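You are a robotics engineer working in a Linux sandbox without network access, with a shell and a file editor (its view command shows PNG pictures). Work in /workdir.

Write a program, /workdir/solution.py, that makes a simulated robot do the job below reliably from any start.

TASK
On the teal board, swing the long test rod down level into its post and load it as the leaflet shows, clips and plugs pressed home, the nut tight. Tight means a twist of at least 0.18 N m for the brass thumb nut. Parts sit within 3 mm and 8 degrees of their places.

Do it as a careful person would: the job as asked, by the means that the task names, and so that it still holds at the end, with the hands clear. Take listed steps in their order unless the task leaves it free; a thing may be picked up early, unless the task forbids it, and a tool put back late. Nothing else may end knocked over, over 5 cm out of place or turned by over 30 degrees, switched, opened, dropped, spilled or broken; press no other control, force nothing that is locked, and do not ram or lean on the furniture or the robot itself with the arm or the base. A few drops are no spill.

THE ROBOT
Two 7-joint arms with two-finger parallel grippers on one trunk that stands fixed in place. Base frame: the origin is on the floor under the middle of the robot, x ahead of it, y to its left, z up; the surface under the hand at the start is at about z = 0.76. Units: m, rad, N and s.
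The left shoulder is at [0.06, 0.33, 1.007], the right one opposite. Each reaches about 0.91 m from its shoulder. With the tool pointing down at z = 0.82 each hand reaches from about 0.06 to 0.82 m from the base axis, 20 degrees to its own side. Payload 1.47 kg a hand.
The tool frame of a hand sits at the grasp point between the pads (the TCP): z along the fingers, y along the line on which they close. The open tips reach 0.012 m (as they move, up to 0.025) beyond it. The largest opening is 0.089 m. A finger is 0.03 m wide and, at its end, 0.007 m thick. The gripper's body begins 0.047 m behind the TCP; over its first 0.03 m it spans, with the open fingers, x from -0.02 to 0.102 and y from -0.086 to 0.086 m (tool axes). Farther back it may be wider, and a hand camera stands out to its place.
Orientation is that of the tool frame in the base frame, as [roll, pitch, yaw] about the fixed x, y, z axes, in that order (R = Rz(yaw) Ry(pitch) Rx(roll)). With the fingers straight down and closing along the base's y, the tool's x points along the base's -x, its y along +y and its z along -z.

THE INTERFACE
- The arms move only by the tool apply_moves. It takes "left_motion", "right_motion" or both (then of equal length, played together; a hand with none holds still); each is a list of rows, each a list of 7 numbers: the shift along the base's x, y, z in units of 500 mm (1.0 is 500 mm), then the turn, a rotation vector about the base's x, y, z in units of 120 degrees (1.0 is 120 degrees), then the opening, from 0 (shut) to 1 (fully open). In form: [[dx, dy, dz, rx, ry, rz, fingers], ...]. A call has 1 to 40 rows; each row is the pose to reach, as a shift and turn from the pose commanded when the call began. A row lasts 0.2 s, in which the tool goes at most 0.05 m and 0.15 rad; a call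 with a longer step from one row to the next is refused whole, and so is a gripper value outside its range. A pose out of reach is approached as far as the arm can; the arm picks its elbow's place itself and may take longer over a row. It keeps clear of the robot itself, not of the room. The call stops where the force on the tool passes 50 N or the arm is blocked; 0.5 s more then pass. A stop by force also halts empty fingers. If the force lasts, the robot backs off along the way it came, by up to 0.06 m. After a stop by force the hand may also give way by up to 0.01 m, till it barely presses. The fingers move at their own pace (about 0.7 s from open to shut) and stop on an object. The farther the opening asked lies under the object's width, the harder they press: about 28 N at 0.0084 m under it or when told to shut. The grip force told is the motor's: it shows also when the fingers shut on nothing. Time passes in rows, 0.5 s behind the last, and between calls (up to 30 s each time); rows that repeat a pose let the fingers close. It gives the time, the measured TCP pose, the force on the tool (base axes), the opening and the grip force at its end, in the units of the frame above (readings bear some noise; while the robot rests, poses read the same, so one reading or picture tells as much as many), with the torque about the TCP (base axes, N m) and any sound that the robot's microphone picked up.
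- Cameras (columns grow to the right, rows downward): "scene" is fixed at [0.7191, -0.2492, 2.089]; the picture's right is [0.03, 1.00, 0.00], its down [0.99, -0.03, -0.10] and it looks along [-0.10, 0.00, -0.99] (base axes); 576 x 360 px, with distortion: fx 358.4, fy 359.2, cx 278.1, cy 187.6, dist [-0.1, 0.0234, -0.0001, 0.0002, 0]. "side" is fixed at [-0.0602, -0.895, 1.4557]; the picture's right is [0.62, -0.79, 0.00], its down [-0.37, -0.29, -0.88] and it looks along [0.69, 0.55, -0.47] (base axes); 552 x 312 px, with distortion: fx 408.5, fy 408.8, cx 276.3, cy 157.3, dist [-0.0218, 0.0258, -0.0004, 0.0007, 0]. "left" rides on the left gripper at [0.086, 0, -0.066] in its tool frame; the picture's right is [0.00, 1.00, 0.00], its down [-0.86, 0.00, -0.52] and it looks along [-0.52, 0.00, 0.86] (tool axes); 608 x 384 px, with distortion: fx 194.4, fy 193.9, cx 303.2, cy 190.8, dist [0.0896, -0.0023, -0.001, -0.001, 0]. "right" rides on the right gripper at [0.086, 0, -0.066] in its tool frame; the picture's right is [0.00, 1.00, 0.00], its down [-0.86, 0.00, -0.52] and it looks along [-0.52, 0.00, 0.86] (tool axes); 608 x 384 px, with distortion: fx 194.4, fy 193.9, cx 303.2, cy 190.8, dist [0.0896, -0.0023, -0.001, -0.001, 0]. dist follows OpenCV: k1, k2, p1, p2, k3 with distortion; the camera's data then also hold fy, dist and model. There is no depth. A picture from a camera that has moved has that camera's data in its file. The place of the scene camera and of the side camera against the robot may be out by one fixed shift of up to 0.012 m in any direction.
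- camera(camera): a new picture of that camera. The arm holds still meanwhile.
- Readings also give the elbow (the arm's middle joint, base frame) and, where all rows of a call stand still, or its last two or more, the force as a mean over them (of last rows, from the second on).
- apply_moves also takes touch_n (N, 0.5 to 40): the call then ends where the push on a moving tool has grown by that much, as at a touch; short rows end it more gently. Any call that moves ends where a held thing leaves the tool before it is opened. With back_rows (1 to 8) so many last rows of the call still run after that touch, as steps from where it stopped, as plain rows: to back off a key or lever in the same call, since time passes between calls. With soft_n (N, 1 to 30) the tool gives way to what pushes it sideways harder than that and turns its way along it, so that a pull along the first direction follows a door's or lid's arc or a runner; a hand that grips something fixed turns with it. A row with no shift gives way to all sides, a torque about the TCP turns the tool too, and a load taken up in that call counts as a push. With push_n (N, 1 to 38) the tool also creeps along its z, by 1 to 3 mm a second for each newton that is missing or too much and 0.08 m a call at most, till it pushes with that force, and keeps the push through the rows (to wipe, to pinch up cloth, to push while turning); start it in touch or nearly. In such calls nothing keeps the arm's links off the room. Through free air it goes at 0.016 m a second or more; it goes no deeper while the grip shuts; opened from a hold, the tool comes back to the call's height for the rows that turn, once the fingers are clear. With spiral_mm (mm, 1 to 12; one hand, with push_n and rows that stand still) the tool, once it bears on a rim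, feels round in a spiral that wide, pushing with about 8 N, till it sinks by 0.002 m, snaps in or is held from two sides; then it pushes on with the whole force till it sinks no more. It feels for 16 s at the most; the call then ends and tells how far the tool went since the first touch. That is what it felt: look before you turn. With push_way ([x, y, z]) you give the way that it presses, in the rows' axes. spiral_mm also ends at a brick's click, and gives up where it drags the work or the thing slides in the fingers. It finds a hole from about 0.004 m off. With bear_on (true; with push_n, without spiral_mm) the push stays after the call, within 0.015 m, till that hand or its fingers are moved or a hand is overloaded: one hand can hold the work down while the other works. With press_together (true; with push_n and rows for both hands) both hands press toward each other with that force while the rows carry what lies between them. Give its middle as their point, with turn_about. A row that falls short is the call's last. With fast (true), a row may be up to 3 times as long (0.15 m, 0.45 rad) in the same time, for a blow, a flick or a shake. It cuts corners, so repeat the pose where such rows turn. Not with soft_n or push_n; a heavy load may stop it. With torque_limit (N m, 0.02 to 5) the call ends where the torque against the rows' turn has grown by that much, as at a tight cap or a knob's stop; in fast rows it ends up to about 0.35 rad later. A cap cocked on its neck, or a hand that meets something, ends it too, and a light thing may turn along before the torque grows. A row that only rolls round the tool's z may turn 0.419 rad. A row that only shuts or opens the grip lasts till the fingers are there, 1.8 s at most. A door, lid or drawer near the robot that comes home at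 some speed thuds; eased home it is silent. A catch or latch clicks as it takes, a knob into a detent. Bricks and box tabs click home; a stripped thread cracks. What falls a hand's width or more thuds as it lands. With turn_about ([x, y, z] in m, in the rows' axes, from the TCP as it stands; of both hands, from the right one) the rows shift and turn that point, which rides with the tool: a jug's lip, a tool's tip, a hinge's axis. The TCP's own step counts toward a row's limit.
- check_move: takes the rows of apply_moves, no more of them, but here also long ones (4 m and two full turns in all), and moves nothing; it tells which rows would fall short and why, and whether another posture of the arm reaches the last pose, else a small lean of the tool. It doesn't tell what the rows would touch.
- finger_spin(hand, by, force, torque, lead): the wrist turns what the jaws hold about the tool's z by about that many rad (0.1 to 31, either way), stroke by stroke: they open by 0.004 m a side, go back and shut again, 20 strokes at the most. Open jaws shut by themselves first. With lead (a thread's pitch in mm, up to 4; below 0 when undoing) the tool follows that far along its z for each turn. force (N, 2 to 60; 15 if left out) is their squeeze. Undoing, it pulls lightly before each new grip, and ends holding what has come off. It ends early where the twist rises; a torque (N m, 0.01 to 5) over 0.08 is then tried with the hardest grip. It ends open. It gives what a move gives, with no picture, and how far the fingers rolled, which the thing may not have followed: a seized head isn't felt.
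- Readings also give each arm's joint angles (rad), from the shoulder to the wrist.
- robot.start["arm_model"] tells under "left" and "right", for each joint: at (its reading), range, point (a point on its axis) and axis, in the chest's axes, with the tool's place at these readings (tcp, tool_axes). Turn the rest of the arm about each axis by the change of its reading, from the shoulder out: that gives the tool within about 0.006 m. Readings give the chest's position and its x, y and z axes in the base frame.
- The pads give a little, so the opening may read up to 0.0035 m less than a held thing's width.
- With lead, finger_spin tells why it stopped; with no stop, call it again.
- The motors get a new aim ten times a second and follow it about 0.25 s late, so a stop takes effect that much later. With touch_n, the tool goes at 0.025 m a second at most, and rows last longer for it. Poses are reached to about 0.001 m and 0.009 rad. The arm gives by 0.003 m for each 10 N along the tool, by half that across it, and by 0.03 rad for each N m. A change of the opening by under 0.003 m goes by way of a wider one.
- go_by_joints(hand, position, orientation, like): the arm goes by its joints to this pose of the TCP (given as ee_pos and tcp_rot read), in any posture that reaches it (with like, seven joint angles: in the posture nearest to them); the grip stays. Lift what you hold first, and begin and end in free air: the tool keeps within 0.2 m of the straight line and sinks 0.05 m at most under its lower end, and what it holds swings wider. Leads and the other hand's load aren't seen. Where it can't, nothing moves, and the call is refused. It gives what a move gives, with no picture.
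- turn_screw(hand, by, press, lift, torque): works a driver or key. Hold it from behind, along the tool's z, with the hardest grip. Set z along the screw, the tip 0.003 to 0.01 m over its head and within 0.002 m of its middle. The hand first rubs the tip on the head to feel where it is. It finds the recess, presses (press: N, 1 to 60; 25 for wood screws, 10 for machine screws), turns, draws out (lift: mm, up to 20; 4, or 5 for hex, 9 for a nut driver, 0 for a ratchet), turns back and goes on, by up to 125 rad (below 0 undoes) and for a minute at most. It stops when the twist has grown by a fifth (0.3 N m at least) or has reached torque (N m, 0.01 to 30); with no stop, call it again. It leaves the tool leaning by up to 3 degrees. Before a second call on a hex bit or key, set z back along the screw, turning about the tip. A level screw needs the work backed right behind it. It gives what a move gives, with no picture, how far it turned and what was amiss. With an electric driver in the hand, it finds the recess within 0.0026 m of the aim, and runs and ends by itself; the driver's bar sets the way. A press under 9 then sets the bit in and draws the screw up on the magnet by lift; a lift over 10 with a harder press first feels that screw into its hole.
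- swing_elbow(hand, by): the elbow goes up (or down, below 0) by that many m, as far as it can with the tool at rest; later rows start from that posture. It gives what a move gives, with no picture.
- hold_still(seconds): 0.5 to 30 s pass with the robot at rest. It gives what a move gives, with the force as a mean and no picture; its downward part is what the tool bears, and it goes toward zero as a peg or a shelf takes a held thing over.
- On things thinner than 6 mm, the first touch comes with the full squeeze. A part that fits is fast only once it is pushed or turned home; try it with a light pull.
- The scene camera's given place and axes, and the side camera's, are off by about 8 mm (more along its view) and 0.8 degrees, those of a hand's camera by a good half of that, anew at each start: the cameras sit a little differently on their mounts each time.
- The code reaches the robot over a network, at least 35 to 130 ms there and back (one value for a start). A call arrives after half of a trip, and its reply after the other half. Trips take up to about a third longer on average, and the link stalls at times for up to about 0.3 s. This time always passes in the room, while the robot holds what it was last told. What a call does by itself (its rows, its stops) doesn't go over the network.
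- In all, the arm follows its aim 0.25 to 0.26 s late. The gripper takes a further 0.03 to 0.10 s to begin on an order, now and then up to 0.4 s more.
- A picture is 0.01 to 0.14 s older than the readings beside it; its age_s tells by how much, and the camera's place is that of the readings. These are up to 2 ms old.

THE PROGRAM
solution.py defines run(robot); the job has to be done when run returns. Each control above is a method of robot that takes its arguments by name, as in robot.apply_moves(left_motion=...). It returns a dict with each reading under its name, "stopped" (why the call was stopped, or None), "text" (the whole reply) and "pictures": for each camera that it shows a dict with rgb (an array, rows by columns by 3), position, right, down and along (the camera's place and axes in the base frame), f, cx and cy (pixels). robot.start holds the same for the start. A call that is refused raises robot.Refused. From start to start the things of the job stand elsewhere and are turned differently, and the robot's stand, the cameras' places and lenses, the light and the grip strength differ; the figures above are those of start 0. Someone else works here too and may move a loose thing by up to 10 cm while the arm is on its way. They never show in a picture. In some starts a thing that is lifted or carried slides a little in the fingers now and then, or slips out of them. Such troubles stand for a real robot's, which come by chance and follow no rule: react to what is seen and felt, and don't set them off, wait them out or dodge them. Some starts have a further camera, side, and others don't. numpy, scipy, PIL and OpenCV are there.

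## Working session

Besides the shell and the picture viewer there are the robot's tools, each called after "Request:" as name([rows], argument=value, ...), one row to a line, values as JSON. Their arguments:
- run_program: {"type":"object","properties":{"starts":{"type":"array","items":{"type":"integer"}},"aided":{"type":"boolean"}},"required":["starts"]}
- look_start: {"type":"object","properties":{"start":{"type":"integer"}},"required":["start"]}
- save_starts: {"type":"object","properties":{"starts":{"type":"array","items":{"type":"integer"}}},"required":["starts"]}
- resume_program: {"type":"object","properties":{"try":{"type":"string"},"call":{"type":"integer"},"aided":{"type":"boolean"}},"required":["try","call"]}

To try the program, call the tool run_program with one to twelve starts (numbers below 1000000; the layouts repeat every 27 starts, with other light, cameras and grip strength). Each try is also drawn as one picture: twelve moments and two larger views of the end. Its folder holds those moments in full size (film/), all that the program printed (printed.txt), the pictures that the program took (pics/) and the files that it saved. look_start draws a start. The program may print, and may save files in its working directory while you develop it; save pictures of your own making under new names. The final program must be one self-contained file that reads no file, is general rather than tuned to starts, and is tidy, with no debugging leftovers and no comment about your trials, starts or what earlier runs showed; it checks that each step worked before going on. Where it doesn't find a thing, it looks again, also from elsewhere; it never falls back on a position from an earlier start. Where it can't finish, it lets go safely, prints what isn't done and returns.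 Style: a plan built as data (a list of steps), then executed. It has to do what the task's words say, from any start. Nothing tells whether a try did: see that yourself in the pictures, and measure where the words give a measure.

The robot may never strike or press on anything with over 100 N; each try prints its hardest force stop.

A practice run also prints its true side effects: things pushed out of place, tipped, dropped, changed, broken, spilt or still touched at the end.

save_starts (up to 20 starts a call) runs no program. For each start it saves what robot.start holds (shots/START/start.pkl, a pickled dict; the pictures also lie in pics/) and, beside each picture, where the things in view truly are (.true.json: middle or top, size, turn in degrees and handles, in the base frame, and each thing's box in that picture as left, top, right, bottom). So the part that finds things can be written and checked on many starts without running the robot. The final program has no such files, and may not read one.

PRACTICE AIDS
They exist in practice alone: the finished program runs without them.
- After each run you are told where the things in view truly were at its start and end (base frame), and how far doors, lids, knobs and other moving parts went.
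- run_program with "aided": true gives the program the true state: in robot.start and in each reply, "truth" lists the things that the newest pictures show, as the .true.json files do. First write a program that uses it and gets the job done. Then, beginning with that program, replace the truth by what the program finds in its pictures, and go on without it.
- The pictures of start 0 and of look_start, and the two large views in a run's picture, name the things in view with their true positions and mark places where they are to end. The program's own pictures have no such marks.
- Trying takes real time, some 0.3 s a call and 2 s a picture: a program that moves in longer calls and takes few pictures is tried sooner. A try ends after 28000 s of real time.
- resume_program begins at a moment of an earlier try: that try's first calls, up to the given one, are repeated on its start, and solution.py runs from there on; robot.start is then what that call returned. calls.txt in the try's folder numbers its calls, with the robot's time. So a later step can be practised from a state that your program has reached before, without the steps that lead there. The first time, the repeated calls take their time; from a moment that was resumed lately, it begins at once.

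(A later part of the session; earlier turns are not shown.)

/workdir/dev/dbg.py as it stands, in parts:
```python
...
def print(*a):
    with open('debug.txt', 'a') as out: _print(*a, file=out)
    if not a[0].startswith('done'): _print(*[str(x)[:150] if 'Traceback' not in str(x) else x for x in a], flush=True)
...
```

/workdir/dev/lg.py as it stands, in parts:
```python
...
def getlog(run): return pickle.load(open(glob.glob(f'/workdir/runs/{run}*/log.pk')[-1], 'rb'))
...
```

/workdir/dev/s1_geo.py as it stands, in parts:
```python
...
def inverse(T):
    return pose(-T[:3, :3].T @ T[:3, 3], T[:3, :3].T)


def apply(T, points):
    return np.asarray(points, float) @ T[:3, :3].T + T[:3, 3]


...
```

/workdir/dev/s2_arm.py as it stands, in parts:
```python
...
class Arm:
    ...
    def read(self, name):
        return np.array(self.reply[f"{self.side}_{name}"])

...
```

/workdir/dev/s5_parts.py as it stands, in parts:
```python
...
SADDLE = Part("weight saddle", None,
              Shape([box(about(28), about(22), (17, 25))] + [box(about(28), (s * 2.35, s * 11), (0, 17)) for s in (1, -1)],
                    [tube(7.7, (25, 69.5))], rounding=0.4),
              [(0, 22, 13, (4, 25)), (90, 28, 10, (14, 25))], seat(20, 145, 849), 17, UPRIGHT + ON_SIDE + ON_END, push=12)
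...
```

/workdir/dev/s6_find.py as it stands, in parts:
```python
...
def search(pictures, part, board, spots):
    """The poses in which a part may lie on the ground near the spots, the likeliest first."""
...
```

```bash
cd /workdir; awk '/done: clip the bubble/,/done: clip the saddle/' runs/023_start208/debug.txt | cut -c1-220
```

```text
done: clip the bubble level onto the rod
  [459 #190 p35] inspect weight saddle [192.  69. 772.] tilt 89 -> [190.  69. 771.] tilt 90 1.20,1.18 TRUE-est [ 1.4 -0.3  0.1] tilt +0
  [459 #190 p35] plan ROUGH left 3.8 [365.55  -4.91   0.28   0.01  -0.  ] stage [-88.  -0. 783.] tilt 90
  [488 #194 p36] confirm 0.98
  [503 #204 p37] confirm 0.90
  [506 #206 p37] hold moved 0.0 0.90 w28.5 TRUE-est [-0.1 -1.4 21.3] tilt -0
  [506 #206 p37] route 55 rows, risk max 0.44
  [511 #207 p37] left {} F [-0.5 -0.1  0.2] w0.2 [130.  71. 823.] tilt 90 | stopped in row 9 (left hand): the held thing left the tool; the commanded pose is now the measured one
trouble (clip the saddle onto the rod's end): the weight saddle slipped out of the fingers
  [531 #216 p40] inspect weight saddle [130.  71. 789.] tilt 90 -> [198. 152. 805.] tilt 83 0.93,0.73 TRUE-est [-33.  -79.9 -29.9] tilt +26
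  [531 #216 p40] plan ROUGH right 7.1 [357.23 -10.86   1.29   0.02  -0.  ] stage [-88.  -0. 793.] tilt 83
  [547 #218 p40] swing left by 19 got 15 [-0.04 -0.98 -0.33  2.46 -0.28  1.64 -1.81] [-0.36 -0.92 -0.16  2.47 -0.13  1.59 -2.03] moved 0.4 dt 1.2 False None time: 548.0
  [556 #221 p41] confirm 0.54
  [570 #231 p42] confirm 0.70
trouble (clip the saddle onto the rod's end): the fingers shut to 0 mm instead of 72
  [604 #241 p44] inspect weight saddle [198. 152. 805.] tilt 83 -> False 0.03,1.17 TRUE-est [-33.  -79.9 -29.9] tilt +26
  [647 #253 p49] inspect weight saddle [ 57. 148. 795.] tilt 92 -> [164.  72. 775.] tilt 111 1.01,0.88 TRUE-est [ 0.8  0.1 -0.4] tilt -2
  [647 #253 p49] plan  left 2.2 [ 270.  -112.5   -5.     5. ] stage [-88.  -0. 783.] tilt 90
  [660 #256 p50] confirm 0.58
  [674 #266 p51] confirm 0.86
  [678 #269 p52] hold moved 1.6 0.91 w28.1 TRUE-est [ 0.1 -0.1 -0.2] tilt -3
  [678 #269 p52] route 52 rows, risk max 0.42
  [703 #277 p53] hold moved 1.2 1.12 w28.1 TRUE-est [-0.2  0.3  0.5] tilt -1
  [710 #282 p53] left {'touch_n': 3} F [0.3 0.7 0.8] w28.1 [-88.   0. 784.] tilt 90 | stopped in row 5 (left hand): the force on the tool changed by as much as was asked; the commanded pose now lies on the row's line, as
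  [726 #289 p54] swing left by 18 got 19 [-0.04 -0.97 -0.33  2.46 -0.27  1.63 -1.83] [-0.36 -0.9  -0.15  2.46 -0.12  1.58 -2.04] moved 0.7 dt 1.2 False None time: 727.1
  [732 #291 p55] inspect weight saddle [-88.   0. 784.] tilt 90 -> [-88.   1. 783.] tilt 90 1.22,1.14 TRUE-est [0.5 0.1 0.1] tilt +0
  [732 #291 p55] plan  left 4.1 [270.  -37.5   5.    2. ] stage [-88.  -0. 807.] tilt 0
  [752 #295 p56] confirm 1.13
  [764 #303 p57] confirm 1.42
  [767 #306 p58] hold moved 0.2 1.23 w28.0 TRUE-est [ 0.2 -0.4 -0.4] tilt +0
  [767 #306 p58] route 28 rows, risk max 0.08
  [780 #312 p59] hold moved 12.3 0.95 w28.0 TRUE-est [-2.4  0.  -3.8] tilt -17
trouble (clip the saddle onto the rod's end): the weight saddle sits badly in the fingers
  [780 #312 p59] route 42 rows, risk max 0.08
  [792 #315 p59] swing left by 23 got 17 [ 1.69  0.69 -0.76  1.8  -0.1   1.09  2.09] [ 1.43  0.59 -0.45  1.8  -0.33  1.12  2.24] moved 3.6 dt 1.1 True None time: 793.1
  [794 #316 p59] left {'touch_n': 3} F [-0.5  0.  -0.7] w7.5 [-90.  36. 799.] tilt 90 | stopped in row 2 (left hand): the force on the tool changed by as much as was asked; the commanded pose now lies on the row's line, 
  [812 #324 p61] inspect weight saddle [-90.  36. 799.] tilt 90 -> [-81.  50. 783.] tilt 90 1.17,1.10 TRUE-est [-0.2 -0.5  0.1] tilt +0
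  [812 #324 p61] plan  left 4.0 [270. -45.   5.   2.] stage [-88.   0. 807.] tilt 0
  [829 #328 p62] confirm 1.08
  [840 #335 p63] confirm 1.22
  [843 #338 p64] hold moved 1.7 1.10 w28.1 TRUE-est [-0.6  0.5 -0.4] tilt -2
  [843 #338 p64] route 47 rows, risk max 0.08
  [861 #345 p65] hold moved 7.8 1.07 w28.1 TRUE-est [-3.  -0.5 -3.1] tilt -7
  [861 #345 p65] route 9 rows, risk max 0.08
  [871 #351 p66] hold moved 12.5 1.16 w28.1 TRUE-est [ 0.4  0.2 -0.5] tilt -4
  [871 #351 p66] route 10 rows, risk max 0.09
  [880 #357 p67] hold moved 8.7 1.08 w28.1 TRUE-est [-1.2  0.3 -1.4] tilt -10
  [880 #357 p67] route 10 rows, risk max 0.08
  [890 #363 p68] hold moved 17.6 1.33 w28.1 TRUE-est [13.4 -0.4  8.4] tilt +6
trouble (clip the saddle onto the rod's end): the weight saddle does not stay put in the fingers
  [890 #363 p68] route 53 rows, risk max 0.10
  [905 #366 p68] left {'touch_n': 3} F [-0.7 -0.9  0.8] w28.1 [-87.  39. 785.] tilt 90 | stopped in row 4 (left hand): the force on the tool changed by as much as was asked; the commanded pose now lies on the row's line,
  [921 #373 p69] swing left by 79 got 74 [ 0.53 -1.21 -0.55  2.42 -0.53  1.84 -1.41] [-0.31 -0.92 -0.18  2.46 -0.15  1.59 -2.  ] moved 0.7 dt 1.6 False None time: 922.7
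  [928 #375 p70] inspect weight saddle [-87.  39. 785.] tilt 90 -> [-80.  52. 783.] tilt 90 1.29,1.24 TRUE-est [-0.7 -0.4  0.1] tilt +0
  [928 #375 p70] plan  left 4.0 [270. -45.   5.   2.] stage [-88.   0. 807.] tilt 0
  [947 #380 p70] swing left by 27 got 25 [ 0.55  0.8   0.78  1.59 -1.04  1.7   2.65] [ 0.85  0.67  0.35  1.62 -0.81  1.52  2.54] moved 0.1 dt 1.2 False None time: 948.6
  [947 #381 p71] confirm 1.28
  [963 #391 p72] confirm 1.36
  [967 #394 p73] hold moved 6.2 1.18 w28.1 TRUE-est [-0.6 -0.7 -0.9] tilt -10
  [967 #394 p73] route 47 rows, risk max 0.08
  [980 #397 p73] swing left by 22 got 18 [ 0.68  0.74  0.69  1.83 -1.34  1.53 -0.62] [ 0.95  0.64  0.35  1.84 -1.18  1.36 -0.66] moved 0.1 dt 1.2 True None time: 981.1
  [987 #402 p74] hold moved 2.2 1.03 w28.1 TRUE-est [-2.5  0.2 -1.9] tilt +10
  [993 #407 p75] hold moved 0.1 1.10 w28.1 TRUE-est [-2.5  0.7 -2.4] tilt +10
  [1000 #412 p75] left {'touch_n': 3} F [ 0.  -0.4  1.4] w28.1 [-87.  -0. 805.] tilt 0 | stopped in row 6 (left hand): the force on the tool changed by as much as was asked; the commanded pose now lies on the row's line,
  [1019 #419 p77] inspect weight saddle [-87.  -0. 805.] tilt 0 -> [-82.   3. 807.] tilt 0 1.18,1.23 TRUE-est [ 0.1 -0.2  0.3] tilt -0
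  [1019 #419 p77] plan  right 1.3 [ 0.  0.  0. 10.] direct
  [1026 #422 p77] swing left by 43 got 35 [ 0.24 -1.07 -0.46  2.44 -0.41  1.71 -1.62] [-0.31 -0.92 -0.18  2.47 -0.15  1.59 -2.  ] moved 0.5 dt 1.4 False None time: 1027.9
  [1035 #425 p78] confirm 1.51
  [1050 #435 p79] confirm 1.95
  [1053 #438 p80] hold moved 0.9 1.63 w22.2 TRUE-est [ 1.2 -0.  -0.8] tilt -0
  [1053 #438 p80] route 48 rows, risk max 0.41
  [1073 #445 p81] hold moved 0.0 1.82 w22.2 TRUE-est [ 0.   0.1 -0.6] tilt -0
  [1081 #450 p81] right {'touch_n': 3} F [ 0.1  0.6 -0.5] w22.2 seat+[-0.18  0.24 13.06] a0.3 | stopped in row 4 (right hand): the force on the tool changed by as much as was asked; the commanded pose now lies on the row
  [1084 #451 p81] right {'push_n': 12, 'spiral_mm': 4} F [-1.2  0.3  0.5] w22.2 seat+[-0.06 -0.99 -0.54] a0.2 | the right tool went since the first touch: [-0.0003, -0.0006, -0.0009] / heard: snap / stopped in row 3 (rig
  [1086 #452 p81] right {'push_n': 12} F [-6.  -3.6 11.1] w22.2 seat+[-0.06 -0.99 -0.74] a0.2 | 
  [1091 #455 p82] seen in seat True seat+[ 0.13  0.37 -0.  ] a0.0 1.45 TRUE-est [-0.4 -0.5  0.2] tilt +0
done: clip the saddle onto the rod's end
```

```bash
cd /workdir; cat > dev/st1.py <<'EOF'
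import glob, re, sys
for f in sorted(glob.glob('/workdir/runs/0*/debug.txt')):
    if f.split('/')[-2][:3] < '017': continue
    part = plan = None; seq = []; slips = open(f).read().count('slipped out')
    def flush():
        if seq and max(seq) > 3: print(f.split('/')[-2], 'slips', slips, part, plan, seq)
    for l in open(f):
        m = re.search(r'\] inspect (\w+ \w+) .*-> (.*?tilt \d+)', l)
        if m: last = m.group(1) + ' ' + m.group(2)[-8:]
        m = re.search(r'\] plan (.*)', l)
        if m: flush(); seq = []; plan = re.sub(r' +', ' ', m.group(1)); part = last
        m = re.search(r'hold moved ([\d.]+)', l)
        if m: seq.append(float(m.group(1)))
    flush()
EOF
python3 dev/st1.py; grep -h "plan " runs/0{17,18,21,23}*/debug.txt | wc -l; grep -h -B1 "plan " runs/0{17,18,21,23}*/debug.txt | grep -A1 "saddle.*-> .*tilt [6-9][0-9] " | grep plan | cut -c1-120
```

```text
017_start136 slips 0 power plug  tilt 90  right 3.0 (180, 90, 0, 0) stage [-88. 40. 785.] tilt 90 [0.3, 4.2, 0.1]
017_start142 slips 1 rest post ] tilt 0  right 1.3 (0, -30, 0, 14) direct [0.5, 3.3, 0.2]
017_start142 slips 1 weight saddle ] tilt 0  right 1.4 (180, 0, 0, 10) direct [0.0, 4.2, 0.0]
017_start149 slips 2 power plug tilt 115  right 3.1 (90, 105, 0, 0) stage [-88. 0. 778.] tilt 90 [3.6]
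017_start149 slips 2 power plug tilt 126  right 4.3 (90, 90, -9, 0) stage [-88. 0. 778.] tilt 90 [3.5, 1.4]
017_start155 slips 0 power plug  tilt 90  left 3.3 (90, 105, 0, 0) stage [-88. 0. 778.] tilt 90 [4.4, 0.2]
017_start157 slips 4 power plug  tilt 90  right 1.6 (90, 90, 0, 3.5) stage [-88. 0. 778.] tilt 90 [3.3, 0.3]
018_start166 slips 0 power plug  tilt 90  right 1.5 [270. -90. 0. 3.5] stage [-88. 0. 778.] tilt 90 [3.4, 0.2]
018_start166 slips 0 power plug  tilt 93  left 5.7 [90. 52.5 -9. 0. ] direct [6.4, 5.8, 0.1]
018_start168 slips 0 bubble level  tilt 90  right 4.7 [90. 52.5 -5. 0. ] direct [3.4, 1.1]
018_start172 slips 2 bubble level ] tilt 0  right 4.2 [90. 30. -5. 5.] direct [0.2, 4.5, 0.0]
018_start172 slips 2 weight saddle ] tilt 0  left 1.4 [180. 0. 0. 10.] direct [11.5, 1.0]
018_start172 slips 2 thumb nut ] tilt 0  left 0.6 [0 0 0 7] direct [3.3, 2.2, 0.0]
018_start174 slips 0 power plug ] tilt 0  right 2.1 [ 90. -15. 0. 10.] direct [0.2, 9.7]
018_start184 slips 0 bubble level ] tilt 0  right 2.2 [180. -15. 0. 5.] direct [0.5, 3.1, 0.1]
021_start162 slips 0 rest post ] tilt 0  left 3.2 [270. 52.5 0. 10. ] direct [10.6, 0.2]
021_start162 slips 0 weight saddle ] tilt 0  left 1.9 [270. 0. 0. 2.] direct [0.8, 5.1, 0.1]
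021_start162 slips 0 medium weight ] tilt 0  left 1.7 [0. 0. 0. 3.5] direct [0.2, 5.3, 0.0]
021_start177 slips 0 bubble level ] tilt 0  left 1.6 [ 90. -15. 0. 5.] direct [1.5, 3.1, 0.2]
021_start177 slips 0 weight saddle  tilt 90  left 4.2 [270. -60. 0. 2.] stage [-88. 0. 807.] tilt 0 [3.9, 3.5, 0.1]
021_start179 slips 0 weight saddle  tilt 90  left 3.8 [270. -37.5 5. 3.5] stage [-88. -0. 807.] tilt 0 [8.7]
021_start179 slips 0 weight saddle  tilt 90  left 3.8 [270. -30. 9. 5.] stage [-88. -0. 807.] tilt 0 [0.8, 2.8, 15.7]
021_start188 slips 2 medium weight ] tilt 1  left 1.8 [0. 0. 0. 3.5] direct [0.6, 5.9, 0.0]
023_start194 slips 1 bubble level ] tilt 0  right 1.8 [ 90. -15. 0. 5.] direct [0.5, 3.5, 0.0]
023_start208 slips 4 weight saddle  tilt 90  left 4.1 [270. -37.5 5. 2. ] stage [-88. -0. 807.] tilt 0 [0.2, 12.3]
023_start208 slips 4 weight saddle  tilt 90  left 4.0 [270. -45. 5. 2.] stage [-88. 0. 807.] tilt 0 [1.7, 7.8, 12.5, 8.7, 17.6]
023_start208 slips 4 weight saddle  tilt 90  left 4.0 [270. -45. 5. 2.] stage [-88. 0. 807.] tilt 0 [6.2, 2.2, 0.1]
023_start208 slips 4 power plug  tilt 90  left 1.8 [90. 90. 0. 3.5] stage [-88. 0. 778.] tilt 90 [4.7]
023_start212 slips 0 weight saddle ] tilt 0  left 1.6 [ 0. 7.5 0. 10. ] direct [1.8, 3.1, 1.1]
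023_start213 slips 0 power plug  tilt 90  left 1.6 [270. -90. 0. 3.5] stage [-88. 0. 778.] tilt 90 [3.3, 0.1]
444
  [405 #158 p32] plan  left 4.4 (180, 60, 0, 5) direct
  [291 #123 p26] plan  left 3.8 (90, 60, 0, 3.5) stage [-88.  -0. 807.] tilt 0
  [344 #149 p32] plan  left 4.1 (90, 60, 0, 2) stage [-88.   0. 807.] tilt 0
  [392 #172 p36] plan  left 4.0 (90, 60, 0, 2) stage [-88.   0. 807.] tilt 0
  [448 #135 p27] plan ROUGH right 4.9 [297.18 -27.55  -0.02  -0.    -0.  ] stage [-88.  40. 783.] tilt 90
  [558 #168 p31] plan  right 4.5 [90. 60.  0.  2.] stage [-88.   0. 807.] tilt 0
  [398 #163 p32] plan  left 8.2 [90.  67.5  9.   0. ] stage [-88.  -0. 807.] tilt 0
  [511 #159 p31] plan ROUGH left 3.8 [30.09 -4.71 -0.22  0.   -0.  ] stage [-88.  -0. 783.] tilt 90
  [602 #190 p35] plan  left 4.1 [270.  -37.5   5.    2. ] stage [-88.  -0. 807.] tilt 0
  [353 #149 p32] plan  left 4.3 [90.  52.5  0.   0. ] stage [-88.   0. 807.] tilt 0
  [337 #145 p30] plan  left 4.2 [270. -60.   0.   2.] stage [-88.   0. 807.] tilt 0
  [298 #122 p27] plan  left 3.8 [270.  -37.5   5.    3.5] stage [-88.  -0. 807.] tilt 0
  [378 #147 p32] plan  left 3.8 [270. -30.   9.   5.] stage [-88.  -0. 807.] tilt 0
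  [462 #182 p39] plan  left 3.8 [270.  -37.5   5.    3.5] stage [-88.  -0. 807.] tilt 0
  [368 #152 p27] plan  left 7.9 [90.  67.5  9.   0. ] stage [-88.  -0. 807.] tilt 0
  [459 #190 p35] plan ROUGH left 3.8 [365.55  -4.91   0.28   0.01  -0.  ] stage [-88.  -0. 783.] tilt 90
  [531 #216 p40] plan ROUGH right 7.1 [357.23 -10.86   1.29   0.02  -0.  ] stage [-88.  -0. 793.] tilt 83
  [732 #291 p55] plan  left 4.1 [270.  -37.5   5.    2. ] stage [-88.  -0. 807.] tilt 0
  [812 #324 p61] plan  left 4.0 [270. -45.   5.   2.] stage [-88.   0. 807.] tilt 0
  [928 #375 p70] plan  left 4.0 [270. -45.   5.   2.] stage [-88.   0. 807.] tilt 0
```

```bash
cd /workdir; cat > dev/st2.py <<'EOF'
exec(open('/workdir/dev/lg.py').read().split("if __name__")[0])
for run in sys.argv[1:]:
    L = getlog(run); print(run)
    for e in L:
        h = e['hold'][e['side']]
        if h and 'saddle' in h[0] and e['truth']:
            t = [t for t in e['truth'] if 'saddle' in t['name']]
            if not t: continue
            t = t[0]; C = e['carrier']; est = e['fits'][-1][1]
            print(e['n'], 'true centre in tool', apply(inverse(C), t['centre']) * 1000, 'prior', apply(h[1], SADDLE.middle) * 1000, 'est', apply(inverse(C) @ est, SADDLE.middle) * 1000, 'tilt true %d prior %.0f est %.0f' % (t['tilt'], np.degrees(np.arccos((C @ h[1])[2, 2])), np.degrees(np.arccos(est[2, 2]))), 'F', e['reply'][e['side']][e['side'] + '_finger_force'], 't', e['reply'][e['side']]['time'], 'z', round(t['foot_top_z'][0] * 1000))
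EOF
python3 dev/st2.py 023_start208 021_start179 021_start177 018_start170; python3 dev/lg.py 023_start208 58 59 64 65 66 67
```

```text
023_start208
52 true centre in tool [-8.43 -0.15 27.16] prior [-8.65  0.   26.05] est [-8.61  0.   27.11] tilt true 109 prior 111 est 112 F 28.0 t 678.0 z 774
53 true centre in tool [-8.5   0.54 27.41] prior [-8.61  0.   27.11] est [-8.79  0.   26.71] tilt true 88 prior 90 est 89 F 27.7 t 702.7 z 783
58 true centre in tool [-13.03  -0.3   10.96] prior [-13.55   0.    10.79] est [-13.42   0.    10.95] tilt true 90 prior 90 est 90 F 27.9 t 767.1 z 794
59 true centre in tool [-12.82   0.09  10.63] prior [-13.42   0.    10.95] est [-10.79   0.    14.33] tilt true 0 prior 0 est 17 F 27.9 t 780.4 z 783
64 true centre in tool [-16.58   0.63  11.3 ] prior [-15.62  -0.    11.99] est [-15.84   0.    11.72] tilt true 90 prior 90 est 92 F 27.9 t 843.2 z 794
65 true centre in tool [-16.12  -0.44  11.27] prior [-15.84   0.    11.72] est [-13.33   0.    13.99] tilt true 3 prior 0 est 10 F 28.3 t 861.3 z 785
66 true centre in tool [-16.02   0.15  11.77] prior [-13.33   0.    13.99] est [-16.6    0.    11.92] tilt true 12 prior 0 est 16 F 27.5 t 870.8 z 787
67 true centre in tool [-16.89   0.17  11.63] prior [-16.6    0.    11.92] est [-15.98   0.    12.62] tilt true 4 prior 0 est 14 F 28.1 t 880.1 z 783
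68 true centre in tool [-16.02  -0.41  11.53] prior [-15.98   0.    12.62] est [-29.67   0.     2.9 ] tilt true 9 prior 0 est 3 F 27.6 t 889.7 z 783
73 true centre in tool [-15.87  -0.56  11.75] prior [-15.27  -0.    12.48] est [-15.12   0.    12.67] tilt true 90 prior 90 est 100 F 27.9 t 966.9 z 794
74 true centre in tool [-15.71  -0.    12.1 ] prior [-15.12   0.    12.67] est [-13.36   0.    13.9 ] tilt true 10 prior 0 est 0 F 28.1 t 986.6 z 784
75 true centre in tool [-15.63   0.61  11.75] prior [-13.36   0.    13.9 ] est [-13.3    0.    13.94] tilt true 10 prior 0 est 0 F 28.4 t 992.6 z 785
80 true centre in tool [ 1.86  0.26 -6.72] prior [ 0.59  0.   -6.39] est [ 0.59  0.   -5.52] tilt true 0 prior 0 est 0 F 27.7 t 1053.4 z 795
81 true centre in tool [ 0.33  0.07 -6.55] prior [ 0.59  0.   -5.52] est [ 0.59  0.   -5.57] tilt true 0 prior 0 est 0 F 28.3 t 1073.2 z 874
021_start179
30 true centre in tool [-15.37   0.59  10.67] prior [-13.97  -0.     8.82] est [-13.82   0.     9.03] tilt true 90 prior 90 est 103 F 28.3 t 334.6 z 782
35 true centre in tool [-18.01   0.03   6.53] prior [-16.64   0.     6.47] est [-17.08   0.     5.81] tilt true 90 prior 90 est 90 F 28.3 t 407.4 z 794
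36 true centre in tool [-17.16   0.09   7.43] prior [-17.08   0.     5.81] est [-17.05   0.     5.86] tilt true 0 prior 0 est 4 F 27.5 t 425.4 z 783
37 true centre in tool [-17.48   0.58   6.77] prior [-17.05   0.     5.86] est [-16.35   0.     7.29] tilt true 4 prior 0 est 24 F 28.4 t 431.6 z 782
42 true centre in tool [-14.83   0.28  10.74] prior [-14.12  -0.    10.08] est [-14.72   0.     9.24] tilt true 90 prior 90 est 90 F 27.6 t 495.7 z 795
43 true centre in tool [-14.78   0.78  10.42] prior [-14.72   0.     9.24] est [-14.81   0.     9.12] tilt true 0 prior 0 est 0 F 27.7 t 513.9 z 783
48 true centre in tool [ 0.09 -0.43 -4.32] prior [-0.53  0.   -4.59] est [-0.53  0.   -2.87] tilt true 0 prior 0 est 2 F 28.1 t 571.8 z 794
49 true centre in tool [ 0.2  -0.59 -4.7 ] prior [-0.53  0.   -2.87] est [-0.54  0.   -2.65] tilt true 2 prior 0 est 1 F 28.2 t 591.1 z 875
021_start177
33 true centre in tool [-13.54  -0.13  14.7 ] prior [-12.64   0.    15.11] est [-13.92  -0.    13.66] tilt true 90 prior 90 est 85 F 27.9 t 373.1 z 782
34 true centre in tool [-13.84   0.04  15.2 ] prior [-13.92  -0.    13.66] est [-12.96  -0.    14.33] tilt true 5 prior 0 est 5 F 27.7 t 397.5 z 782
35 true centre in tool [-13.08  -0.13  15.39] prior [-12.96  -0.    14.33] est [-13.01  -0.    14.31] tilt true 1 prior 0 est 0 F 28.1 t 403.3 z 783
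40 true centre in tool [ 1.33  0.55 -4.91] prior [ 0.59  0.   -4.29] est [ 0.59  0.   -4.52] tilt true 0 prior 0 est 0 F 28.1 t 461.6 z 794
41 true centre in tool [ 0.92  0.15 -4.74] prior [ 0.59  0.   -4.52] est [ 0.59  0.   -4.4 ] tilt true 0 prior 0 est 0 F 28.3 t 480.4 z 873
018_start170
35 true centre in tool [ 4.62  0.45 18.2 ] prior [ 4.43  0.   18.22] est [ 4.07  0.   17.35] tilt true 90 prior 90 est 90 F 28.4 t 436.3 z 782
36 true centre in tool [ 3.46  0.18 20.13] prior [ 4.07  0.   17.35] est [ 4.21  0.   17.49] tilt true 3 prior 0 est 1 F 27.9 t 463.5 z 781
41 true centre in tool [0.09 0.14 7.94] prior [-0.02  0.    7.41] est [-0.02  0.    7.52] tilt true 0 prior 0 est 0 F 27.8 t 517.3 z 794
42 true centre in tool [0.74 0.14 7.59] prior [-0.02  0.    7.52] est [-0.02  0.    7.36] tilt true 0 prior 0 est 1 F 27.7 t 540.0 z 873
```

View /workdir/view/a.png

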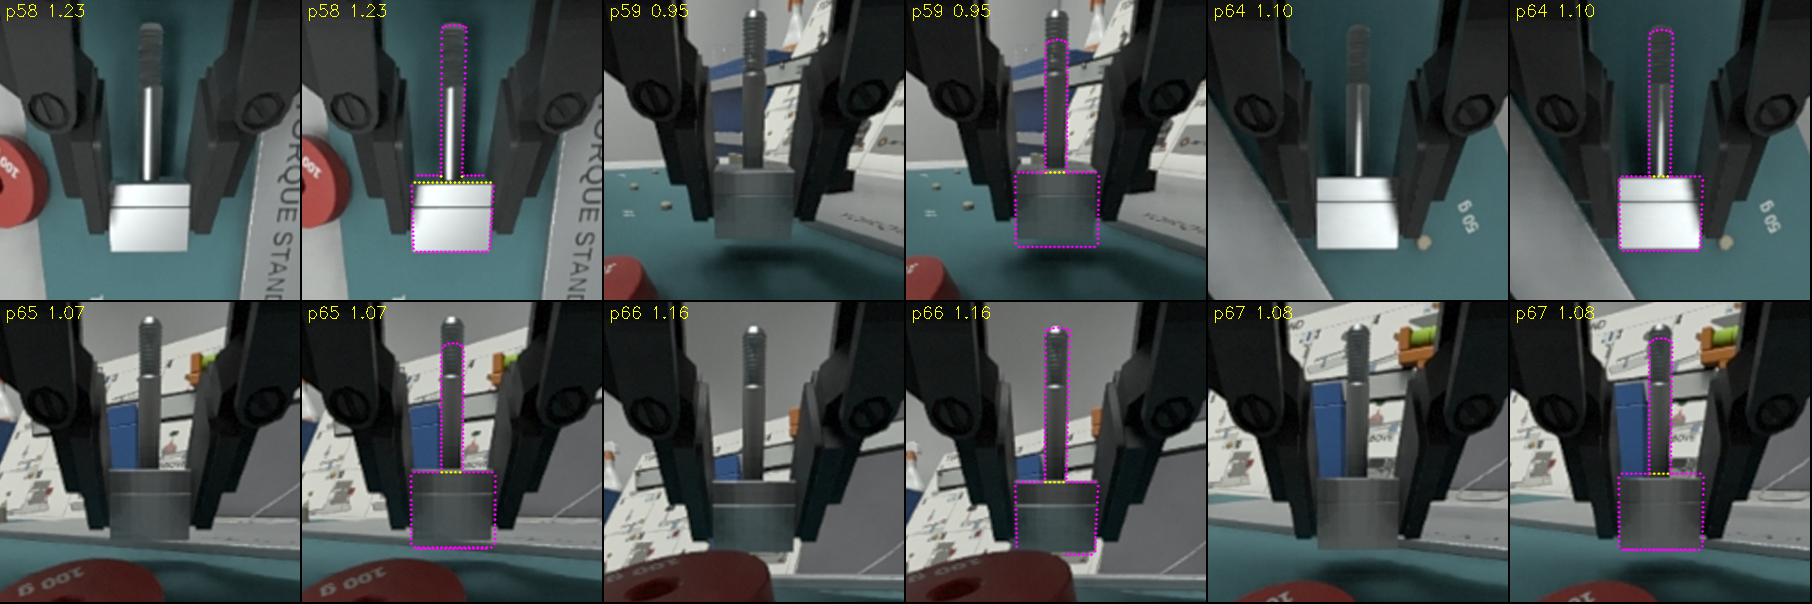

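```bash
cd /workdir; cat dev/s6_find.py; ls dev/h*.py
```

```text
# ---------------------------------------------------------------- finding parts in pictures

SIDES = np.array([turn(axis, angle)[:3, :3] for axis, angle in ((X, 0), (X, 90), (Y, 90), (X, 180))])
TABLE_AREA = (-0.18, 0.33), (-0.52, 0.54)


@per_picture
def depths(picture):
    """For each pixel, how far the camera can see (along its axis) before one of the blockers."""
    rows, columns = np.array(picture.rgb.shape[:2]) // 4
    rays = picture.rays(np.dstack(np.meshgrid(np.arange(columns), np.arange(rows))) * 4 + 1.5)
    far = np.concatenate([open_share(picture.eye + some, picture.eye, picture.blockers) for some in np.array_split(rays, 12)])
    far *= rays @ picture.camera[:3, 2]
    far = cv2.resize(np.float32(far).reshape(rows, columns), picture.rgb.shape[1::-1], interpolation=cv2.INTER_NEAREST)
    return cv2.copyMakeBorder(far[2:-2, 2:-2], 2, 2, 2, 2, cv2.BORDER_CONSTANT, value=0)


def gradients(image):
    return (cv2.Sobel(image, cv2.CV_32F, 1 - i, i, scale=1 / 8) for i in (0, 1))


@per_picture
def strange_edges(picture):
    """The edges that nothing known explains, as strength times (cos, sin) of twice their direction. Soft shadows don't count."""
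    gx, gy = gradients(picture.tones)
    doubled = np.dstack([(gx * gx - gy * gy).sum(2), 2 * (gx * gy).sum(2)])
    power = np.hypot(doubled[..., 0], doubled[..., 1]) + 1e-6
    slope = np.sqrt(power)
    noise = 1.5 * np.median(slope)
    strength = ramp(slope, noise, noise + 5) * ramp(slope / cv2.dilate(slope, np.ones((3, 3))), 0.55, 0.9)
    blurred = np.sqrt(sum((g * g).sum(2) for g in gradients(cv2.GaussianBlur(picture.tones, (0, 0), 2))))
    strength *= ramp(blurred / slope, 0.85, 0.65)
    for shape, T in picture.known:
        _, at, normals, _ = contour(picture, shape, T)
        along = normals[:, ::-1] * [1, -1] * 0.6 * shape.spacing * picture.focal[0] / np.linalg.norm(picture.eye - T[:3, 3] - shape.points.mean(0))
        cv2.polylines(strength, np.int32(np.round(np.stack([at - along, at + along], 1))), False, 0, 2)
    return doubled * (strength / power)[..., None]


@per_picture
def edge_field(picture, blur):
    field = cv2.GaussianBlur(strange_edges(picture), (0, 0), blur) * (1.5 * blur)
    return field / np.maximum(np.hypot(field[..., :1], field[..., 1:]), 1)


@per_picture
def clutter(picture):
    """A layer that is high at strange edges of things darker or lighter than what lies around them."""
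    brightness = colours(picture)[2]
    around = cv2.medianBlur(np.uint8(np.clip(brightness, 0, 2) * 120), 31) / np.float32(120)
    unlike = cv2.dilate(ramp(np.abs(np.log((brightness + 0.03) / (around + 0.03))), 0.15, 0.4), np.ones((3, 3)))
    return np.hypot(*np.moveaxis(strange_edges(picture), -1, 0)) * unlike * (depths(picture) > 0.08)


@functools.lru_cache(None)
def outlines(part, count=96):
    """Directions all round a part, and for each so many of its visible edge points, their steps and silhouette flags."""
    k = np.arange(500) + 0.5
    z = 1 - k / 250
    directions = np.c_[np.sqrt(1 - z * z) * np.cos(2.4 * k), np.sqrt(1 - z * z) * np.sin(2.4 * k), z]
    table = []
    for direction in directions:
        points, tangents, out, rim = part.shape.outline(part.middle + 0.17 * direction)
        steps = tangents * np.sign((np.cross(tangents, direction) * out).sum(1, keepdims=True))
        picks = np.int32((np.arange(count) + 0.5) * len(points) / count)
        table.append(np.c_[points, steps * part.shape.spacing * len(points) / count, rim][picks])
    return np.float32(directions), np.float32(table)


def support(picture, edges, local, blur, colour=None):
    """For each camera-frame pose with its table of edges: the length (pixels) that the picture bears out, and that in view."""
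    turned = np.float32(local[:, :3, :3].swapaxes(1, 2))
    points, steps, rim = edges[..., :3] @ turned + np.float32(local[:, None, :3, 3]), edges[..., 3:6] @ turned, edges[..., 6]
    at, depth = picture.pixels(points), np.maximum(points[..., 2], 1e-3)
    ny, nx = (s * (steps[..., i] - points[..., i] / depth * steps[..., 2]) / depth * picture.focal[i] for i, s in ((0, 1), (1, -1)))
    length = np.hypot(nx, ny) + 1e-6
    nx, ny = nx / length, ny / length
    length *= (sample(depths(picture), at) > depth - 0.004) * (0.6 + 0.4 * rim)
    field = sample(edge_field(picture, blur), at)
    found = field[..., 0] * (nx * nx - ny * ny) + field[..., 1] * 2 * nx * ny
    if colour:
        paint, reach = cv2.GaussianBlur(colour(picture), (0, 0), 0.7 * blur), np.stack([nx, ny], -1) * (1 + blur)
        found = 0.6 * found + 0.8 * rim * (sample(paint, at - reach) - sample(paint, at + reach))
    return (found * length).sum(1), length.sum(1)


def match(pictures, part, poses, tolerance, stride=1):
    """How well the pictures show a part in each of these poses: a score, and the share of its edges that they bear out."""
    directions, table = outlines(part)
    found, length = np.zeros(len(poses)), np.zeros(len(poses))
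    for picture in pictures:
        local = inverse(picture.camera) @ poses
        middles = local[:, :3, :3] @ part.middle + local[:, :3, 3]
        seen = np.nonzero(picture.inside(picture.pixels(middles), -20) & (middles[:, 2] > 0.02))[0]
        if len(seen):
            blur = max(1.0, round(tolerance * picture.focal[0] / np.median(middles[seen, 2]) * 2) / 2)
            for some in np.array_split(seen, len(seen) // 1500 + 1):
                facing = np.argmax(np.float32(-middles[some, None] @ local[some, :3, :3])[:, 0] @ directions.T, 1)
                got = support(picture, table[facing, ::stride], local[some], min(blur, 6.0), part.colour)
                found[some] += got[0] * stride
                length[some] += got[1] * stride
    return found - 0.25 * length, found / (length + 20)


def ground(board, points):
    """The height of the table, the board or the stand's plate under each point."""
    x, y = np.moveaxis(apply(inverse(board), points)[..., :2], -1, 0)
    return TABLE + 0.012 * ((abs(x) < 0.14) & (abs(y) < 0.33)) + 0.006 * ((abs(x - 0.035) < 0.075) & (abs(y) < 0.195))


def stirred(part, poses, twists):
    """Poses of a part, moved by twists[:, :3] and turned about its middle by twists[:, 3:]."""
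    out = np.tile(np.eye(4), (len(twists), 1, 1))
    out[:, :3, :3] = Rotation.from_rotvec(twists[:, 3:]).as_matrix() @ poses[..., :3, :3]
    out[:, :3, 3] = poses[..., :3, 3] + twists[:, :3] + (poses[..., :3, :3] - out[:, :3, :3]) @ part.middle
    return out


def resting(part, board, poses):
    """Poses of a part, raised or lowered till it touches the ground."""
    out = poses.copy()
    for some in np.array_split(out, len(out) // 2000 + 1):
        hull = part.shape.hull[::len(part.shape.hull) // 60] @ some[:, :3, :3].swapaxes(1, 2) + some[:, None, :3, 3]
        some[:, 2, 3] += (ground(board, hull) - hull[..., 2]).max(1)
    return out


def likely_spots(pictures, part, board, area, taken):
    """The points in an area of the board's frame where the pictures show most of a part's colour, or of strange edges."""
    cell = 0.004
    x, y = np.meshgrid(*(np.arange(*span, cell) for span in area))
    points = apply(board, np.dstack([x, y, 0 * x]))
    points[..., 2] = ground(board, points) + 0.011
    votes, views = np.zeros(x.shape), np.full(x.shape, 0.3)
    for picture in pictures:
        local = apply(inverse(picture.camera), points)
        at, depth = picture.pixels(local), np.maximum(local[..., 2], 1e-3)
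        weight = (sample(depths(picture), at) > depth) * (depth > 0.02) * np.minimum(1, 0.3 / depth) ** 2
        shown = weight * sample(cv2.blur((part.colour or clutter)(picture), (3, 3)), at)
        shown, weight = (cv2.GaussianBlur(layer, (0, 0), 0.007 / cell) for layer in (shown, weight))
        votes += np.sqrt(shown * weight)
        views += weight
    heat = (votes / views) ** 2
    for middle in taken:
        heat[np.linalg.norm((points - middle) * [1, 1, 0.5], axis=2) < 0.023] = 0
    warm = heat > max(0.002, (0.3 if part.colour else 0.05) * heat.max())
    return points[warm][np.argsort(-heat[warm])][:1000]


def distinct(part, poses, scores, count, size):
    """The best poses, no two of them alike within about this size (m)."""
    order = np.argsort(-scores)[:30 * count]
    length = poses[order, :3, 0] * (not part.is_round)
    marks = np.c_[poses[order, :3, :3] @ part.middle + poses[order, :3, 3], 0.015 * poses[order, :3, 2],
                  0.008 * (length[:, :, None] * length[:, None]).reshape(-1, 9)]
    kept = []
    while len(order) and len(kept) < count:
        kept.append(order[0])
        far = np.linalg.norm(marks - marks[0], axis=1) > size
        order, marks = order[far], marks[far]
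    return poses[kept]


def climb(pictures, part, poses, vary):
    """The few best poses that ever finer random trials reach from these; vary(poses, twists) makes the trials."""
    rng = np.random.default_rng(0)
    for tolerance, keep, trials in ((3.0, 60, 60), (2.2, 24, 100), (1.4, 10, 200), (0.9, 6, 0)):
        scores = match(pictures, part, poses, tolerance * MM, 2 if tolerance > 2 else 1)[0]
        poses = distinct(part, poses, scores, keep, 0.003 + tolerance * MM)
        if trials:
            poses = np.repeat(poses, trials, 0)
            sizes = tolerance * MM * rng.choice([0, 0.4, 1], (len(poses), 1), p=[0.05, 0.45, 0.5])
            poses = vary(poses, rng.normal(size=(len(poses), 6)) * sizes * [1, 1, 1, 50, 50, 50])
    return poses


def search(pictures, part, board, spots):
    """The poses in which a part may lie on the ground near the spots, the likeliest first."""
    rng = np.random.default_rng(0)
    count = np.clip(60 * len(spots), 8000, 20000 if part.colour else 60000)
    yaws = Rotation.from_euler("z", rng.uniform(0, 2 * np.pi, (count, 1))).as_matrix()
    poses = np.tile(np.eye(4), (count, 1, 1))
    poses[:, :3, :3] = yaws @ SIDES[rng.choice(4, count, p=[0.4, 0.35, 0.2, 0.05])]
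    poses[:, :3, 3] = np.resize(spots, (count, 3)) - poses[:, :3, :3] @ part.middle
    leans = rng.normal(size=(count, 3)) * rng.choice([0, 0.45], (count, 1), p=[0.6, 0.4])

    def vary(poses, twists):
        twists[::2, 3:5] = 0
        return resting(part, board, stirred(part, poses, twists))
    return climb(pictures, part, resting(part, board, stirred(part, poses, np.c_[rng.normal(0, 0.003, (count, 3)), leans])), vary)


def sharpen(pictures, part, T, spread=(0.002,) * 3 + (0.1,) * 3, axes=np.eye(3)):
    """A part's pose, fitted closely to the edges in the pictures; spread: how free it is along and about the axes."""
    def moved(x):
        return nudged(T @ pose(part.middle), np.r_[axes @ x[:3], axes @ x[3:]]) @ pose(-part.middle)
    return moved(align([(p, part.shape) for p in pictures], lambda x, i: inverse(pictures[i].camera) @ moved(x), spread, (3, 2, 1.5, 1.5)))


def flattened(pictures, part, board, T):
    """The pose in which a part lies flat on the ground, if T is nearly that; else None."""
    k = 2 if part.is_round else np.argmax(np.abs(T[2, :3]))
    lean = np.cross(T[:3, k] * np.sign(T[2, k]), Z)
    flat = resting(part, board, stirred(part, T, np.r_[0, 0, 0, lean][None]))[0]
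    if np.linalg.norm(lean) > 0.13 or part.differ(flat, T)[0] > 0.004:
        return None
    return sharpen(pictures, part, flat, (0.002, 0.002, 1e-6, 1e-6, 1e-6, 0.1))


def in_seat(pictures, part, board, heights):
    """The pose of a part that stands squarely over its seat, at whichever of these heights the pictures show best."""
    poses = np.array([shifted(board @ part.seat, height * Z) for height in heights])
    T = poses[np.argmax(match(pictures, part, poses, 0.8 * MM)[0])]
    close = sharpen(pictures, part, T, (0.0005, 0.0005) + (1e-6,) * 4)
    return close if part.differ(close, T)[0] < 0.002 else T


def best_fit(pictures, part, board, spots, guess):
    """The pose of a part, on the ground near the spots or anywhere near the guess, that close pictures show best."""
    twists = np.random.default_rng(0).normal(size=(3000, 6)) * np.linspace(0, 1, 3000)[:, None] * ([0.007] * 3 + [0.25] * 3)
    poses = list(climb(pictures, part, stirred(part, guess, twists), functools.partial(stirred, part))[:1])
    poses += list(search(pictures, part, board, spots)[:3]) if len(spots) else []
    poses = [sharpen(pictures, part, T) for T in poses]
    best = poses[np.argmax(match(pictures, part, np.array(poses), 0.6 * MM)[0])]
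    poses.append(sharpen(pictures, part, part.overturned(best)))
    flat = [T for T in (flattened(pictures, part, board, T) for T in poses) if T is not None]
    if np.linalg.norm((best - board @ part.seat)[:2] @ np.r_[part.middle, 1]) < 0.01:
        flat.append(in_seat(pictures, part, board, np.arange(0, part.entry, 0.5 * MM)))
    scores = match(pictures, part, np.array(flat + poses), 0.6 * MM)[0]
    scores[:len(flat)] *= 1.12
    sunk = (resting(part, board, np.array(flat + poses)) - np.array(flat + poses))[:, 2, 3] > 0.004
    return (flat + poses)[np.argmax(scores - 0.4 * np.abs(scores) * sunk)]


def label_on_top(pictures, part, T):
    """A weight's pose, turned over if need be so that its top is the face with the white print."""
    radius, height = part.shape.hull[:, [0, 2]].max(0)
    angles, radii = np.meshgrid(np.radians(np.arange(0, 360, 3)), np.arange(0.0055, radius - 0.0012, 0.0005))
    ring = np.dstack([radii * np.cos(angles), radii * np.sin(angles), np.full(radii.shape, height)])
    prints = []
    for S, picture in itertools.product((T, part.overturned(T)), pictures):
        points = apply(S, ring)
        if unit(picture.eye - points[0, 0]) @ S[:3, 2] > 0.35 and picture.sees(points.reshape(-1, 3)).mean() > 0.9:
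            strokes = ndimage.white_tophat(np.log(sample(picture.rgb.min(2), picture.project(points)) + 10), (13, 1))
            prints.append((ndimage.uniform_filter(strokes, (6, 12), mode="wrap").max(), S))
    contrast, S = max(prints, key=lambda found: found[0], default=(1.0, T if T[2, 2] > 0 else part.overturned(T)))
    return S if contrast > 0.25 else part.overturned(S)


def fit_in_hand(picture, part, expected):
    """The pose of a part that may have slid and turned between the pads since it had the expected one.

    One picture hardly tells depth, so the part is taken to slide the way it hangs, or else across the view.
    """
    pads, middle = picture.carrier[:3, 1], apply(expected, part.middle)
    across = unit(np.cross(pads, middle - picture.eye))
    slide = unit(Z - pads * pads[2]) if abs(across[2]) > 0.5 else across
    axes = np.column_stack([slide, pads, np.cross(slide, pads)])

    def merit(poses, tolerance):
        middles = poses[:, :3] @ np.r_[part.middle, 1]
        turned = Rotation.from_matrix(poses[:, :3, :3] @ expected[:3, :3].T).magnitude()
        odds = 1 - np.sqrt(np.linalg.norm(middles - middle, axis=1)) - 0.3 * np.sqrt(turned)
        return match([picture], part, poses, tolerance)[0] * np.linalg.norm(middles - picture.eye, axis=1) * odds
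    poses = stirred(part, expected, np.array([np.r_[slide * s * MM, pads * np.radians(a)]
                                              for s in np.arange(-15, 15.1, 0.5) for a in range(-36, 37, 2)]))
    starts = [(expected, 1e-6)] + [(T, 0.03) for T in distinct(part, poses, merit(poses, 0.8 * MM), 3, 0.003)]
    poses = np.array([sharpen([picture], part, T, (0.002, 1e-6, 1e-6, 1e-6, play, 1e-6), axes) for T, play in starts])
    return poses[np.argmax(merit(poses, 0.6 * MM))]


def shown(picture, part, T):
    """How clearly a picture shows a part in a pose: about 1 if it is plainly there, under 0.5 if it isn't."""
    return match([picture], part, T[None], 0.8 * MM)[1][0] / (0.72 if part.colour else 0.41)
dev/h1.py
```

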